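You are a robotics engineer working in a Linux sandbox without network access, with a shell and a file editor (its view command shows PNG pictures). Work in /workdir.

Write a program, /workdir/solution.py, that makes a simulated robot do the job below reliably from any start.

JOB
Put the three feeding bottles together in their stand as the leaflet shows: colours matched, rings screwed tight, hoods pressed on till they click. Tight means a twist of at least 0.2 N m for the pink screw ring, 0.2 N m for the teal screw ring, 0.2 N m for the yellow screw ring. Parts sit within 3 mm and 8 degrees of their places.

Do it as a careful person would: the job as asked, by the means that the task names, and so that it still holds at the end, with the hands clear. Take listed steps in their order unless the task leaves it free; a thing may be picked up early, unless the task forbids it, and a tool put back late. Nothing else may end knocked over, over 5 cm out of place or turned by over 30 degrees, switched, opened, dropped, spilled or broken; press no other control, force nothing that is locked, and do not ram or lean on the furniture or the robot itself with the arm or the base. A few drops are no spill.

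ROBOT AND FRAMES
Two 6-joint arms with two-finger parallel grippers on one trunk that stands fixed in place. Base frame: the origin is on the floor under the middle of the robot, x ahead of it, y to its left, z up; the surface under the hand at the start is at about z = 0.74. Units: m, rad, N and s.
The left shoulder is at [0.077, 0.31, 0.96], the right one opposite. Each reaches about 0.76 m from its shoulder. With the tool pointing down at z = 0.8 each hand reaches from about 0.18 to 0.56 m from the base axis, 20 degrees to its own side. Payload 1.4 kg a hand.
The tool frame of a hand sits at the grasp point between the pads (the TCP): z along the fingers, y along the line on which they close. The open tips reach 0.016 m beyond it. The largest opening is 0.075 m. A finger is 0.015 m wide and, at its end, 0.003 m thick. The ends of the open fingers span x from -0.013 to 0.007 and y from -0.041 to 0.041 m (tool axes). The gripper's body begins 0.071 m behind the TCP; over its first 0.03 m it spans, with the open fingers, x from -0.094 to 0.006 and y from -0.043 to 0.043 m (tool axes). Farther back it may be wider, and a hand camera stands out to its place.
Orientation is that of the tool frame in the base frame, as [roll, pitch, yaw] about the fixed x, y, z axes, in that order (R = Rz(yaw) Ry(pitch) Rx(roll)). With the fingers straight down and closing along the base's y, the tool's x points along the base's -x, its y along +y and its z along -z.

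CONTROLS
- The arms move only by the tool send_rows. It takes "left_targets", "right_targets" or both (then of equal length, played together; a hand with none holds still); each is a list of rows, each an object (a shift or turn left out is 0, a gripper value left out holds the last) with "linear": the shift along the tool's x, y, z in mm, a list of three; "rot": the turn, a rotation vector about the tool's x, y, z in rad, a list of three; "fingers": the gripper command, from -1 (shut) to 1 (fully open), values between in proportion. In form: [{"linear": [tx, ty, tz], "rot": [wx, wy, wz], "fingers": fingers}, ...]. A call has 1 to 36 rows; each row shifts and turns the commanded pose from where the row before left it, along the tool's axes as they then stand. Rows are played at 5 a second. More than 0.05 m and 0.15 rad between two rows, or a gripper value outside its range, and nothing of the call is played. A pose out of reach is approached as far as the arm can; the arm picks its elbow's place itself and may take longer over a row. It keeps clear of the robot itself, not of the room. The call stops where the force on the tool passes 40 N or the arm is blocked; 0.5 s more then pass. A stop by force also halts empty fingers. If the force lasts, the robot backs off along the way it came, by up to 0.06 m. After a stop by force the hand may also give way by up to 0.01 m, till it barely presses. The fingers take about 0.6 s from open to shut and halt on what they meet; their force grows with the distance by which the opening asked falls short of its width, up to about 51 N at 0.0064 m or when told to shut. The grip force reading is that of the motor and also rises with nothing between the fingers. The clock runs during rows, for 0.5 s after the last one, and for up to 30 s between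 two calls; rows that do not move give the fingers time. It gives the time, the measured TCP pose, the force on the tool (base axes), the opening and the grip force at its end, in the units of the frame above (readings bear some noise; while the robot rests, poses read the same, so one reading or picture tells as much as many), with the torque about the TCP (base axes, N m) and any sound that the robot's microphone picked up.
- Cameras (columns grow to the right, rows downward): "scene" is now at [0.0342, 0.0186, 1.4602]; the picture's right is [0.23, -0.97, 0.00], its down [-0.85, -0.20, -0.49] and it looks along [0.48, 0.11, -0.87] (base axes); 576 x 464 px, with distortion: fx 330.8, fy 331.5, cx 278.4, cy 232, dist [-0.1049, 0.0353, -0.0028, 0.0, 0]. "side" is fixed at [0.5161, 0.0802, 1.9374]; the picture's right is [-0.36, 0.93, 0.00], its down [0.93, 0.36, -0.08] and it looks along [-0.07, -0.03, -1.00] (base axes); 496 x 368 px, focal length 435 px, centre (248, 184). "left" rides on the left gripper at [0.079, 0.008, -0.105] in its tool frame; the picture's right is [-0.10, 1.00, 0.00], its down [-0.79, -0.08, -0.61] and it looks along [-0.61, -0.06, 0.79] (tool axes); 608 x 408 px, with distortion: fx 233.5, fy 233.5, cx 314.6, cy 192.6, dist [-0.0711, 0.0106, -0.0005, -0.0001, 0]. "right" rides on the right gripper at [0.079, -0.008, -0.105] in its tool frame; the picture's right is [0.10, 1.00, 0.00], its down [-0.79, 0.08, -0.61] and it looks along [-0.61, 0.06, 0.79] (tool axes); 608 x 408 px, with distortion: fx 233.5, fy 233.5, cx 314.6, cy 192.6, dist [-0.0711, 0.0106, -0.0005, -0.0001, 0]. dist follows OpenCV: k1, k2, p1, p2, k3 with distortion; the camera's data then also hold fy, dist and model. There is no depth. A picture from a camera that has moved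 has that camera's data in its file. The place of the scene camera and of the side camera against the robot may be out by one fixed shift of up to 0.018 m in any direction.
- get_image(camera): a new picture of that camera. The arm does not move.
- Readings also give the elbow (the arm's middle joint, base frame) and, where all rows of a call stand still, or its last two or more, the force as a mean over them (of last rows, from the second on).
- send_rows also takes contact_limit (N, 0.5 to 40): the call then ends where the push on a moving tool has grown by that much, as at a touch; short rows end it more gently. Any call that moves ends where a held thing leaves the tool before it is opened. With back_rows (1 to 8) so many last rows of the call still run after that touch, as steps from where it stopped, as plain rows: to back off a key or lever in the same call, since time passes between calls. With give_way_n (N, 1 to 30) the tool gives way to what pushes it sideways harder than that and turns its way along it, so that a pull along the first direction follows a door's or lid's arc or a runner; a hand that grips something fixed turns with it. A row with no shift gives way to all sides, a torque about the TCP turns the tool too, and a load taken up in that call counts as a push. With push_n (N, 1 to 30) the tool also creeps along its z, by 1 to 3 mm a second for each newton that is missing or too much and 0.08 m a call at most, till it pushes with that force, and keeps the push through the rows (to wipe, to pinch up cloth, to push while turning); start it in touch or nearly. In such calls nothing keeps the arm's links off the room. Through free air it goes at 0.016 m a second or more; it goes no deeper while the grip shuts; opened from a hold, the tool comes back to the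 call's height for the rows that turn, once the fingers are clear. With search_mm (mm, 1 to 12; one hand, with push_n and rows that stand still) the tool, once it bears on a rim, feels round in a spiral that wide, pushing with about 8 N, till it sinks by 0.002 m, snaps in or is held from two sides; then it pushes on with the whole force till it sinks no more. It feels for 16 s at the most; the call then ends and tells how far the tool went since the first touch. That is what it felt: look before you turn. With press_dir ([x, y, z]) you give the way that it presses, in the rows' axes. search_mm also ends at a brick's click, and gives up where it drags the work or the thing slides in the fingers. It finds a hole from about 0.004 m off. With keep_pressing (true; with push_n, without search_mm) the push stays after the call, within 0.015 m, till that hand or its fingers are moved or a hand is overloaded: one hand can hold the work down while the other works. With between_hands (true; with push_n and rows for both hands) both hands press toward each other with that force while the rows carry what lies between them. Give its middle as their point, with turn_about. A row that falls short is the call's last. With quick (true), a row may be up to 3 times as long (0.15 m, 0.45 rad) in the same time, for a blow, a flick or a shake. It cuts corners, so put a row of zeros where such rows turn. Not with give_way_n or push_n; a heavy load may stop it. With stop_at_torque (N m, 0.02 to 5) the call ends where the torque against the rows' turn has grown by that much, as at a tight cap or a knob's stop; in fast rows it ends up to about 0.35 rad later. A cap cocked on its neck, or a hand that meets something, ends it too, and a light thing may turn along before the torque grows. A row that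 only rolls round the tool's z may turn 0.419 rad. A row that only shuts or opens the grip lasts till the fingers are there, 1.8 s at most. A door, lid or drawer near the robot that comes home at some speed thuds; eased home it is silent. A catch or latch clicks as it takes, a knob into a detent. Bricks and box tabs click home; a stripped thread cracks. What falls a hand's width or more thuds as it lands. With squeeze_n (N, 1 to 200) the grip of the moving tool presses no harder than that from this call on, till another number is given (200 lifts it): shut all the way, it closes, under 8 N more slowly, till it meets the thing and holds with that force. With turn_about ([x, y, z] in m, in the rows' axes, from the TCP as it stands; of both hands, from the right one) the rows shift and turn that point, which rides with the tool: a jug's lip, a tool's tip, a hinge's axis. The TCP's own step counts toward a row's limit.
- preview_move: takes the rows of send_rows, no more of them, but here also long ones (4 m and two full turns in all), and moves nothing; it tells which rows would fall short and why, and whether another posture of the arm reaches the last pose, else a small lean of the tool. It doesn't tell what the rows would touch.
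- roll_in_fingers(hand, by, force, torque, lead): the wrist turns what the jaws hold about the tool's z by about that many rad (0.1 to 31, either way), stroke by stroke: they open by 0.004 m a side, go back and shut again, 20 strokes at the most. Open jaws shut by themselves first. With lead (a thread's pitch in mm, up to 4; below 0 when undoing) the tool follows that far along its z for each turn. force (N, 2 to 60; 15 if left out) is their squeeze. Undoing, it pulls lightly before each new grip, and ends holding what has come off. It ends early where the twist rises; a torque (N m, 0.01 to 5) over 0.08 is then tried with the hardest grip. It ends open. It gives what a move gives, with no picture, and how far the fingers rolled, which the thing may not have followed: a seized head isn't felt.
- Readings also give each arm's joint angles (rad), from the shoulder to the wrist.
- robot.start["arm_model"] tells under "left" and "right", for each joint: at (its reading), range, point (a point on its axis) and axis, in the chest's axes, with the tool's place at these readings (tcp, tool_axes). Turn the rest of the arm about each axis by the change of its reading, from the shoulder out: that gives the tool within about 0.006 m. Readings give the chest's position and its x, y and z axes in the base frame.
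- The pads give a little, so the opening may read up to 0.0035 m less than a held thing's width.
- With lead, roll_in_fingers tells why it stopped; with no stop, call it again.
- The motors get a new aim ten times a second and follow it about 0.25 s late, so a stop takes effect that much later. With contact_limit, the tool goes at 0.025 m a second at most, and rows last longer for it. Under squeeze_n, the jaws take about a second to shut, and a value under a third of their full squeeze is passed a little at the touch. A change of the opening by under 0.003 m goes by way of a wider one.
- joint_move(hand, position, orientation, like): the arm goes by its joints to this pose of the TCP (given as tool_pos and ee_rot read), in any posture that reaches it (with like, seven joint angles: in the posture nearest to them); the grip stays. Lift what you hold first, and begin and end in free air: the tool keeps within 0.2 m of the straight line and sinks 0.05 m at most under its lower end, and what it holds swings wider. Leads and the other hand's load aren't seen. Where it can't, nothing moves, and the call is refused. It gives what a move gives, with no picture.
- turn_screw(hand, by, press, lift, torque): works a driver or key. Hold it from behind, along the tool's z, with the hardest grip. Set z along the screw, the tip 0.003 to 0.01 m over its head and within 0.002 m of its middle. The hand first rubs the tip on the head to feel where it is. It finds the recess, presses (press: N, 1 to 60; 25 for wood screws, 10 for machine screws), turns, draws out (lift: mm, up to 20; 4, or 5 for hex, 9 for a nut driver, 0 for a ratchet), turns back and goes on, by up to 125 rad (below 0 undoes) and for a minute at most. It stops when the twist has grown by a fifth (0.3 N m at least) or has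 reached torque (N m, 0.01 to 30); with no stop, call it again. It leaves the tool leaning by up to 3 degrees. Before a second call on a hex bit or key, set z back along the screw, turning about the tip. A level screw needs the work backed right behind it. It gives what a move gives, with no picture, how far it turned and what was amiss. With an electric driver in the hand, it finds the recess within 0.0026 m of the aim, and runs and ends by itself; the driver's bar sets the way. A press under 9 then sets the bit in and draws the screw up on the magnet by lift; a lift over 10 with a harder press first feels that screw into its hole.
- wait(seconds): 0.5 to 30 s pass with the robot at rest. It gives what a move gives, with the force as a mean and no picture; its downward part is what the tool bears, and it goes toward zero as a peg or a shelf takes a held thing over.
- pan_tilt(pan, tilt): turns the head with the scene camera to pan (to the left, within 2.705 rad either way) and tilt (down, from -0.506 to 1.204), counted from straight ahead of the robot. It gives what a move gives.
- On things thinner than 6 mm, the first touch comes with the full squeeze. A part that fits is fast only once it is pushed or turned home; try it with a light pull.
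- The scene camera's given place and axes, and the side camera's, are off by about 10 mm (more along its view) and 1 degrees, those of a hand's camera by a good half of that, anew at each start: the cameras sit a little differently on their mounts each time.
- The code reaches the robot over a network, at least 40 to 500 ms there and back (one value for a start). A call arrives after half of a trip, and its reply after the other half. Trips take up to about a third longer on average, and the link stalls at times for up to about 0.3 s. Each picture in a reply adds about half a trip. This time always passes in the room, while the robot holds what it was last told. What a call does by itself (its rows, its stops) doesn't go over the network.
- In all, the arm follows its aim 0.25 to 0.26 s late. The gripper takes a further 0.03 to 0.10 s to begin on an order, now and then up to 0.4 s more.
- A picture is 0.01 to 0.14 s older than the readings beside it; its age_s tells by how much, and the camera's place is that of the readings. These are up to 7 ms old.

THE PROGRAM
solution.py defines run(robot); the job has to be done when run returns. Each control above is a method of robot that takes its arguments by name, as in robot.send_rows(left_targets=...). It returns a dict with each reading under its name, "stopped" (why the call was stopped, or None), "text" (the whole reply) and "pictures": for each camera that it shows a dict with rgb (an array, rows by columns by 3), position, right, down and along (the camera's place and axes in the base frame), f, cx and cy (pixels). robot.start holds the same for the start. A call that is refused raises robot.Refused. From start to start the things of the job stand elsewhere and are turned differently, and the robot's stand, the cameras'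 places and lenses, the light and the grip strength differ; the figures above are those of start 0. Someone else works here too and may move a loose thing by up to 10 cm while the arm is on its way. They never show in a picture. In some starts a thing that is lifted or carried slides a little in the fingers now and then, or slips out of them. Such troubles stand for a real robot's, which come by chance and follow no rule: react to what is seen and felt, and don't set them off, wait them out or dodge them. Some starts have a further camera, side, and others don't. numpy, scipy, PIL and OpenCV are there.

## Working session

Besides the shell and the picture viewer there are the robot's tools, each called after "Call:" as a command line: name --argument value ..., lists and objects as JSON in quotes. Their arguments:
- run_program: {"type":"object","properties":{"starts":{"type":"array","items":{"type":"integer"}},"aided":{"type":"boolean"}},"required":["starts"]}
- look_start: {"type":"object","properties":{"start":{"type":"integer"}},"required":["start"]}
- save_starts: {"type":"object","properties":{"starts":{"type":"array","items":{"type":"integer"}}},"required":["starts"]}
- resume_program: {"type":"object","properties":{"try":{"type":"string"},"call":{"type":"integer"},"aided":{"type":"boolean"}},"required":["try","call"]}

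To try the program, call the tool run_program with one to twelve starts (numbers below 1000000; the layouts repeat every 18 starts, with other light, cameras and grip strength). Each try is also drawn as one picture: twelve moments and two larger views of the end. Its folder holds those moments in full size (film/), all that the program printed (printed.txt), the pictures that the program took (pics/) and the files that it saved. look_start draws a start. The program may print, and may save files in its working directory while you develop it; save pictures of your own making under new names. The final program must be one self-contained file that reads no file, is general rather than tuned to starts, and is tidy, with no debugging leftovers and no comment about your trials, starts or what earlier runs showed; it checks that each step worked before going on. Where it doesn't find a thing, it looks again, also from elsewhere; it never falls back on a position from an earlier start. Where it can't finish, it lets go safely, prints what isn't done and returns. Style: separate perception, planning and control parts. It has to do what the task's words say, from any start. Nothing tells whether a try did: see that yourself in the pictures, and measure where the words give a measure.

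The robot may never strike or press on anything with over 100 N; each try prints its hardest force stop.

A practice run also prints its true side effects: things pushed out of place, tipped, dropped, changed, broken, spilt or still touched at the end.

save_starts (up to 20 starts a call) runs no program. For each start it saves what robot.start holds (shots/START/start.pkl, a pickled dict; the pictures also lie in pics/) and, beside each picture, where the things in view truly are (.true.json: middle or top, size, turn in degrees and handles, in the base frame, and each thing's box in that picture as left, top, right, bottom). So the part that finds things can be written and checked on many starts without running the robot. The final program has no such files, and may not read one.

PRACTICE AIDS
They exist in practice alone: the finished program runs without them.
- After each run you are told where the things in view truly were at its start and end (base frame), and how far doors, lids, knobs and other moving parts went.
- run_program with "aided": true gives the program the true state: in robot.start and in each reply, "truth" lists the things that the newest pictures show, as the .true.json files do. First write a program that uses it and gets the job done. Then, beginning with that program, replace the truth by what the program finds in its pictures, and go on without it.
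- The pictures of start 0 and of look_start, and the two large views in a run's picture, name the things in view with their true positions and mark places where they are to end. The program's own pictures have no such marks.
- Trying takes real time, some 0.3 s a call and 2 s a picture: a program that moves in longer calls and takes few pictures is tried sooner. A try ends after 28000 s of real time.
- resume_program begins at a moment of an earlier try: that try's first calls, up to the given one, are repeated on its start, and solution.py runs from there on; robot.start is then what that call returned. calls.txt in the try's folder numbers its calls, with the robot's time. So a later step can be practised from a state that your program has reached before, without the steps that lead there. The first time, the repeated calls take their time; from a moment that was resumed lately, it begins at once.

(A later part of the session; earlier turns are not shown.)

View /workdir/v/a.png

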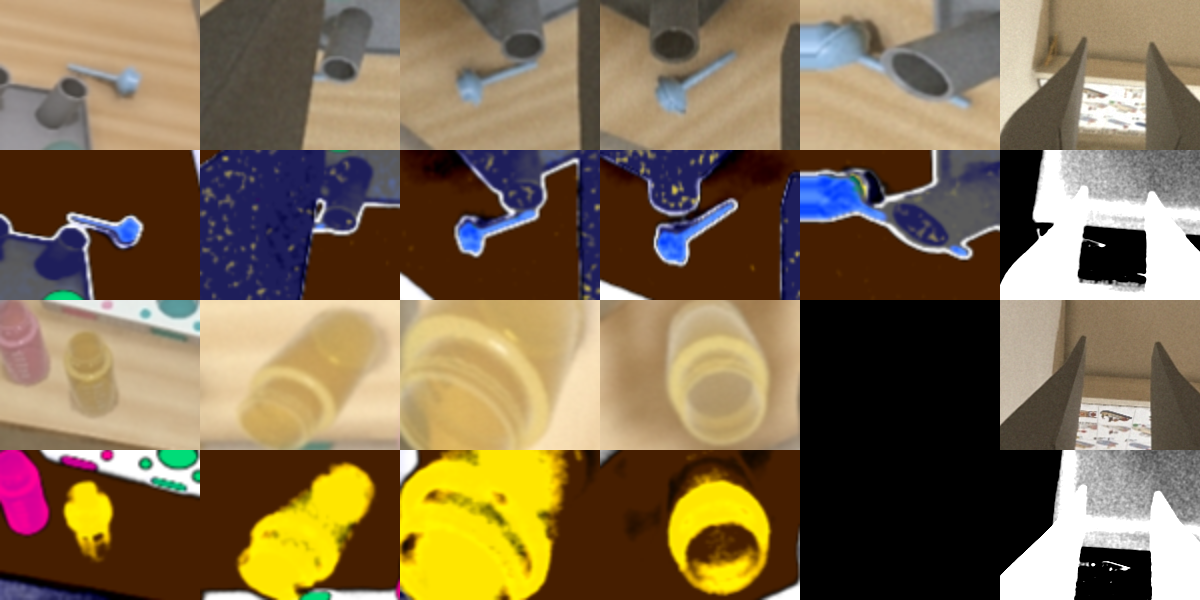

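```bash
cd /workdir && ls && cat src/a_base.py
```

```text
__pycache__
all10.sh
ba0.pkl
ba14.pkl
build.py
cal.py
dv.py
ed.py
ex.py
fit0.pkl
fit14.pkl
geo.py
kin.py
m1.py
m2.py
m3.py
m4.py
m5.py
m6.py
m7.py
m8.py
m9.py
mont.py
off.py
pics
probe.py
runs
shots
sol.py
solution.py
src
start0
t1.py
t10.py
t11.py
t12.py
t13.py
t14.py
t15.py
t16.py
t17.py
t2.py
t3.py
t4.py
t5.py
t6.py
t7.py
t8.py
t9.py
th.pkl
tr.py
v
"""Put three feeding bottles together in their stand, in the order of the leaflet.

Models      geometry, arm kinematics and the shapes of the robot and of the things
Perception  colour classes, outline fitting, and one Kalman filter over things, arms and cameras
Planning    a height map for collisions; grasps, views, relay spots and paths
Control     arm motion with friction compensation, pressing and gripping
Job         the steps of the leaflet, each one checked before the next

Lengths are in metres unless given with MM; poses are 4 x 4 matrices in the base frame.
"""
from collections import namedtuple
from dataclasses import dataclass
from functools import lru_cache
from itertools import permutations, product

import cv2
import numpy as np
from scipy import ndimage
from scipy.spatial.transform import Rotation

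# ======================================================================================
# Models: geometry
# ======================================================================================

MM = 0.001
DEG = np.pi / 180
X, Y, Z = np.eye(3)
TABLE = 0.74
HANDS = ("left", "right")
COLOURS = ("pink", "teal", "yellow")
STEPS = ("bottle", "collar", "straw", "teat", "ring", "hood")

inv = np.linalg.inv


def norm(vectors):
    return np.linalg.norm(vectors, axis=-1)


def shift(vectors):
    """Pose(s) that only translate."""
    vectors = np.asarray(vectors, float)
    out = np.zeros(vectors.shape[:-1] + (4, 4)) + np.eye(4)
    out[..., :3, 3] = vectors
    return out


def spin(axis, angles):
    """Pose(s) that only turn about a unit axis."""
    angles = np.asarray(angles, float)[..., None, None]
    x, y, z = axis
    cross = np.array([[0, -z, y, 0], [z, 0, -x, 0], [-y, x, 0, 0], [0, 0, 0, 0]])
    return np.eye(4) + np.sin(angles) * cross + (1 - np.cos(angles)) * (cross @ cross)


def small_move(delta):
    """The pose made of a shift and a rotation vector."""
    out = shift(delta[:3])
    out[:3, :3] = cv2.Rodrigues(np.array(delta[3:], float))[0]
    return out


def delta_of(pose):
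    """The shift and the rotation vector of a pose."""
    return np.r_[pose[:3, 3], Rotation.from_matrix(pose[:3, :3]).as_rotvec()]


def about(point, motion):
    """The motion(s) carried out about a point instead of the origin."""
    return shift(point) @ motion @ shift(-point)


def carry(poses, points):
    """Points (n, 3) taken through one pose or through many."""
    return points @ np.swapaxes(poses[..., :3, :3], -1, -2) + poses[..., None, :3, 3]


def adjoint(pose):
    """Takes a small move in the pose's own axes to the same move in the base frame."""
    out = np.zeros((6, 6))
    out[:3, :3] = out[3:, 3:] = pose[:3, :3]
    out[:3, 3:] = np.cross(pose[:3, 3], pose[:3, :3].T).T
    return out


def tilt_of(pose):
    return np.arccos(np.clip(pose[..., 2, 2], -1, 1))


def yaw_of(pose):
    return np.arctan2(pose[..., 1, 0], pose[..., 0, 0])


def wrap(angle, period=2 * np.pi):
    return (angle + period / 2) % period - period / 2


def ramp(value, low, high):
    return np.clip((value - low) / (high - low), 0, 1)


def combine(*choices):
    """All products that take one pose from each choice."""
    out = np.eye(4)[None]
    for choice in choices:
        out = (out[:, None] @ np.reshape(choice, (1, -1, 4, 4))).reshape(-1, 4, 4)
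    return out


DOWN = spin(Y, np.pi)

# ======================================================================================
# Models: arm kinematics
# ======================================================================================

ARM_BASE = {"left": np.array([0.06, 0.3, 0.96]), "right": np.array([0.06, -0.3, 0.96])}
LINKS = shift([[0, 0, 0], [0.02, 0, 0], [0, 0, 0.264], [0.245, 0, 0.06], [0.074, 0, 0], [0, 0, 0]])
JOINT_AXES = np.array([Z, Y, Y, Y, Z, X])
TOOL_LINK = shift([0.1663, 0, -0.044]) @ spin(Y, np.pi / 2)
JOINT_LOW = np.array([-2.5, -1.536, -1.536, -1.536, -1.536, -2.059])
JOINT_HIGH = np.array([2.5, 2.059, 1.483, 1.536, 1.536, 2.059])
STRAIGHT_ELBOW = -np.arctan2(0.245, 0.06)
LINK_MASSES = np.array([0, 1.4, 1.0, 0.45, 0.4, 0.6])
MASS_CENTRES = np.array([[0, 0, 0], [0, 0, 0.132], [0.1225, 0, 0.03], [0.037, 0, 0], [0.02, 0, 0], [0.08, 0, -0.005]])


def link_frames(joints):
    """Frames of the six links and of the tool, (..., 7, 4, 4), from the arm's base."""
    frames, pose = [], np.eye(4)
    for i in range(6):
        pose = pose @ LINKS[i] @ spin(JOINT_AXES[i], joints[..., i])
        frames.append(pose)
    return np.stack(frames + [pose @ TOOL_LINK], axis=-3)


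def solve_joints(tools):
    """Elbow-up joint angles for tool pose(s) given from the arm's base; NaN where too far."""
    hand = tools @ inv(TOOL_LINK)
    wrist = hand[..., :3, 3]
    swing = np.arctan2(wrist[..., 1], wrist[..., 0])
    axes = spin(Z, -swing) @ hand
    pitch = np.arctan2(-axes[..., 2, 0], axes[..., 0, 0])
    out = np.hypot(wrist[..., 0], wrist[..., 1]) - 0.02 - 0.074 * np.cos(pitch)
    up = wrist[..., 2] + 0.074 * np.sin(pitch)
    upper, fore, span = 0.264, np.hypot(0.245, 0.06), np.hypot(out, up)
    with np.errstate(invalid="ignore"):
        shoulder = np.arctan2(out, up) - np.arccos((upper**2 + span**2 - fore**2) / (2 * upper * span))
        elbow = np.pi - np.arccos((upper**2 + fore**2 - span**2) / (2 * upper * fore)) + STRAIGHT_ELBOW
    return np.stack([swing, shoulder, elbow, pitch - shoulder - elbow, np.arcsin(np.clip(axes[..., 1, 0], -1, 1)),
                     np.arctan2(-axes[..., 1, 2], axes[..., 1, 1])], axis=-1)


def joint_lines(frames):
    """A point on each joint's axis, and the axes."""
    return frames[..., :6, :3, 3], (frames[..., :6, :3, :3] @ JOINT_AXES[..., None])[..., 0]


def gravity_torques(joints):
    frames = link_frames(joints)
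    origins, axes = joint_lines(frames)
    centres = origins + (frames[:6, :3, :3] @ MASS_CENTRES[..., None])[..., 0]
    borne = np.triu(np.tile(LINK_MASSES, (6, 1)))
    moments = borne @ centres - borne.sum(1)[:, None] * origins
    return 9.81 * (moments[:, 0] * axes[:, 1] - moments[:, 1] * axes[:, 0])


# ======================================================================================
# Models: shapes, as lists of convex pieces (the builders take millimetres)
# ======================================================================================

# colour None is the thing's own; a flat piece lies under all else; only sharp pieces give outlines
Piece = namedtuple("Piece", "points colour flat sharp", defaults=(None, False, True))


class Shape:
    def __init__(self, pieces, centre=0.0):
        self.pieces = [piece._replace(points=(piece.points - centre * Z) * MM) for piece in pieces]
        self.points = np.concatenate([piece.points for piece in self.pieces])
        self.starts = np.cumsum([0] + [len(piece.points) for piece in self.pieces])
        self.radius = norm(self.points).max()


def revolve(profile, angles):
    return np.array([(r * np.cos(a), r * np.sin(a), z) for r, z in profile for a in angles])


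def solid(profile, at=(0, 0), **looks):
    return Piece(revolve(profile, np.arange(32) * np.pi / 16) + (*at, 0), **looks)


def hoop(profile):
    return [Piece(revolve(profile, (2 * i + np.arange(3)) * np.pi / 16)) for i in range(16)]


def block(xs, ys, zs, **looks):
    return Piece(np.array(list(product(xs, ys, zs)), float), **looks)


def rod(path, radius):
    """A round rod along a path of (x, z) points."""
    ball = radius * revolve([(np.cos(a), np.sin(a)) for a in np.arange(-2, 3) * 0.6], np.arange(10) * np.pi / 5)
    return [Piece(np.r_[ball + (a[0], 0, a[1]), ball + (b[0], 0, b[1])]) for a, b in zip(path, path[1:])]


def slab(length, width, heights, corner, **looks):
    core = [(x, y, 0) for x in np.linspace(-1, 1, 13) for y in np.linspace(-1, 1, 5) if max(abs(x), abs(y)) == 1]
    core = np.array(core) * (length / 2 - corner, width / 2 - corner, 0)
    post = revolve([(corner, z) for z in heights], np.arange(12) * np.pi / 6)
    return Piece((core[:, None] + post).reshape(-1, 3), flat=True, **looks)


def tray(length, width, fixtures):
    """A rimmed tray with round fixtures, each given as x, y, radius and height."""
    x, y = length / 2, width / 2
    rims = [block((s * x, s * (x - 4)), (7 - y, y - 7), (0, 11.5), flat=True) for s in (-1, 1)]
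    rims += [block((7 - x, x - 7), (s * y, s * (y - 4)), (0, 11.5), flat=True) for s in (-1, 1)]
    return [slab(length, width, (0, 4), 10)] + rims + [solid([(r, 4), (r, h)], at, sharp=False) for *at, r, h in fixtures]


WELLS = {"pink": (-125, 5), "teal": (0, 5), "yellow": (125, 5)}
HANDLE = [(29, 51.7), (42.1, 51.5), (50, 43.3), (51.9, 27.5), (47.8, 13), (43.4, 5.2)]
SHAPES = {
    "bottle": Shape([solid([(26.4, 0.5), (27.6, 2.5), (27.4, 95.5), (24.6, 99.5), (21, 103)]),
                     solid([(21.3, 103), (21.3, 123.4)])], 62),
    "collar": Shape(hoop([(22.2, 48.1), (28.1, 48.1), (28.1, 54.8), (22.2, 54.8)])
                    + rod(HANDLE, 4) + rod([(-x, z) for x, z in HANDLE], 4), 28),
    "straw": Shape([solid([(3.4, z), (3.4, z + 20)]) for z in (0.7, 20, 40)]
                   + [solid([(7.2, 60), (15.8, 65), (18, 70)]), solid([(20.7, 70), (20.7, 72)]),
                      solid([(14, 72), (12.5, 81.7)])], 41),
    "teat": Shape([solid([(21.3, 0.4), (21.3, 2.5)]), solid([(17.3, 2.5), (17.8, 12), (14.8, 19), (7, 26)]),
                   solid([(6.5, 26), (5.9, 34.5), (4.6, 38.4), (3.5, 39.5)])], 20),
    "ring": Shape(hoop([(23, 0.3), (28.3, 0.3), (28.3, 13.5), (24.7, 19.8), (17.6, 19.8), (17.6, 17.6)]), 10),
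    "hood": Shape([solid([(27.1, 0), (27.2, 10), (26.1, 28.6)]),
                   solid([(26.1, 28.6), (20.8, 42.4), (12.8, 49.8), (0, 52)])], 26),
    "stand": Shape([slab(370.3, 85, [27.7], 12), slab(370, 85, (0, 27), 12, sharp=False)]
                   + [solid([(23, 17)], at, colour=colour, sharp=False) for colour, at in WELLS.items()]
                   + [solid([(7.2, 28)], (at[0] + side, -28.9), colour=colour)
                      for colour, at in WELLS.items() for side in (-36, 36)]),
    "tube tray": Shape(tray(319, 265, [(x, y, r, h) for y in (-88, 0, 88) for x, r, h in
                                       ((120, 17.3, 67), (41, 19, 9.5), (-38, 9, 9.5), (-117.5, 16, 9.5))])),
    "post tray": Shape(tray(299, 234, [(x, y, r, h) for x in (-92, 0, 92) for y, r, h in
                                       ((46.6, 25.5, 54), (46.6, 20, 64), (-70.4, 31, 12))])),
    "leaflet": Shape([Piece(carry(spin(Y, 30 * DEG), block((0, 1), (-211, 211), (z, z + 15)).points), sharp=z < 150)
                      for z in range(0, 300, 15)]),
}

# cross-sections of a finger: z, x of its back, x of its front, thickness
FINGER = [(16, -4.1, 5.9, 2.5), (12, -9.3, 5.9, 3.6), (-7.3, -23.2, 6.1, 6.5), (-24, -32.8, 6.3, 12.5),
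          (-38, -43.1, 6.4, 18.6), (-46, -62, 6.5, 22), (-54, -94, 6.5, 23), (-62, -94, 6.5, 23)]
CAMERA_AT = np.array([79.0, 0, -105])


def finger_pieces(gap, sections):
    def section(side, z, back, front, thickness):
        return [(x, side * (gap / 2 + y), z) for x in (back, front) for y in (0, thickness)]
    return [Piece(np.array(section(side, *a) + section(side, *b)))
            for side in (-1, 1) for a, b in zip(sections, sections[1:])]


@lru_cache(None)
def gripper_shape(gap):
    """What a hand's camera sees of its gripper at an opening in millimetres."""
    body = finger_pieces(gap, FINGER[4:]) + [block((-20, 6), (-46, 46), (-68, -52)), block((-94, 6), (-46, 46), (-84, -68)),
                                             block((-74, -14), (-30, 30), (-135, -84))]
    return Shape(finger_pieces(gap + 0.5, FINGER[:5]) + [piece._replace(sharp=False) for piece in body])


# how a thing may rest on a level surface: tilt about its x axis, spread of that tilt (degrees) and of its height (mm)
UPRIGHT = (0, 0.4, 0.4)
RESTS = {
    "bottle": [UPRIGHT, (90, 3, 3)],
    "collar": [(0, 4, 4), (58, 9, 4), (180, 5, 3)],
    "straw": [(78, 5, 3), (180, 3, 2)],
    "teat": [UPRIGHT, (114, 8, 3)],
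    "ring": [UPRIGHT, (180, 2, 1)],
    "hood": [UPRIGHT, (95, 8, 3), (170, 10, 3)],
}
# height of each part's centre over the centre of its bottle, once in place
SEATS = {"collar": 17.3 * MM, "straw": 33 * MM, "teat": 84 * MM, "ring": 59 * MM, "hood": 90 * MM}
BOTTLE_IN_WELL = 68 * MM
RING_ON_THREAD = 65 * MM
THREAD_PITCH = 4 * MM
```

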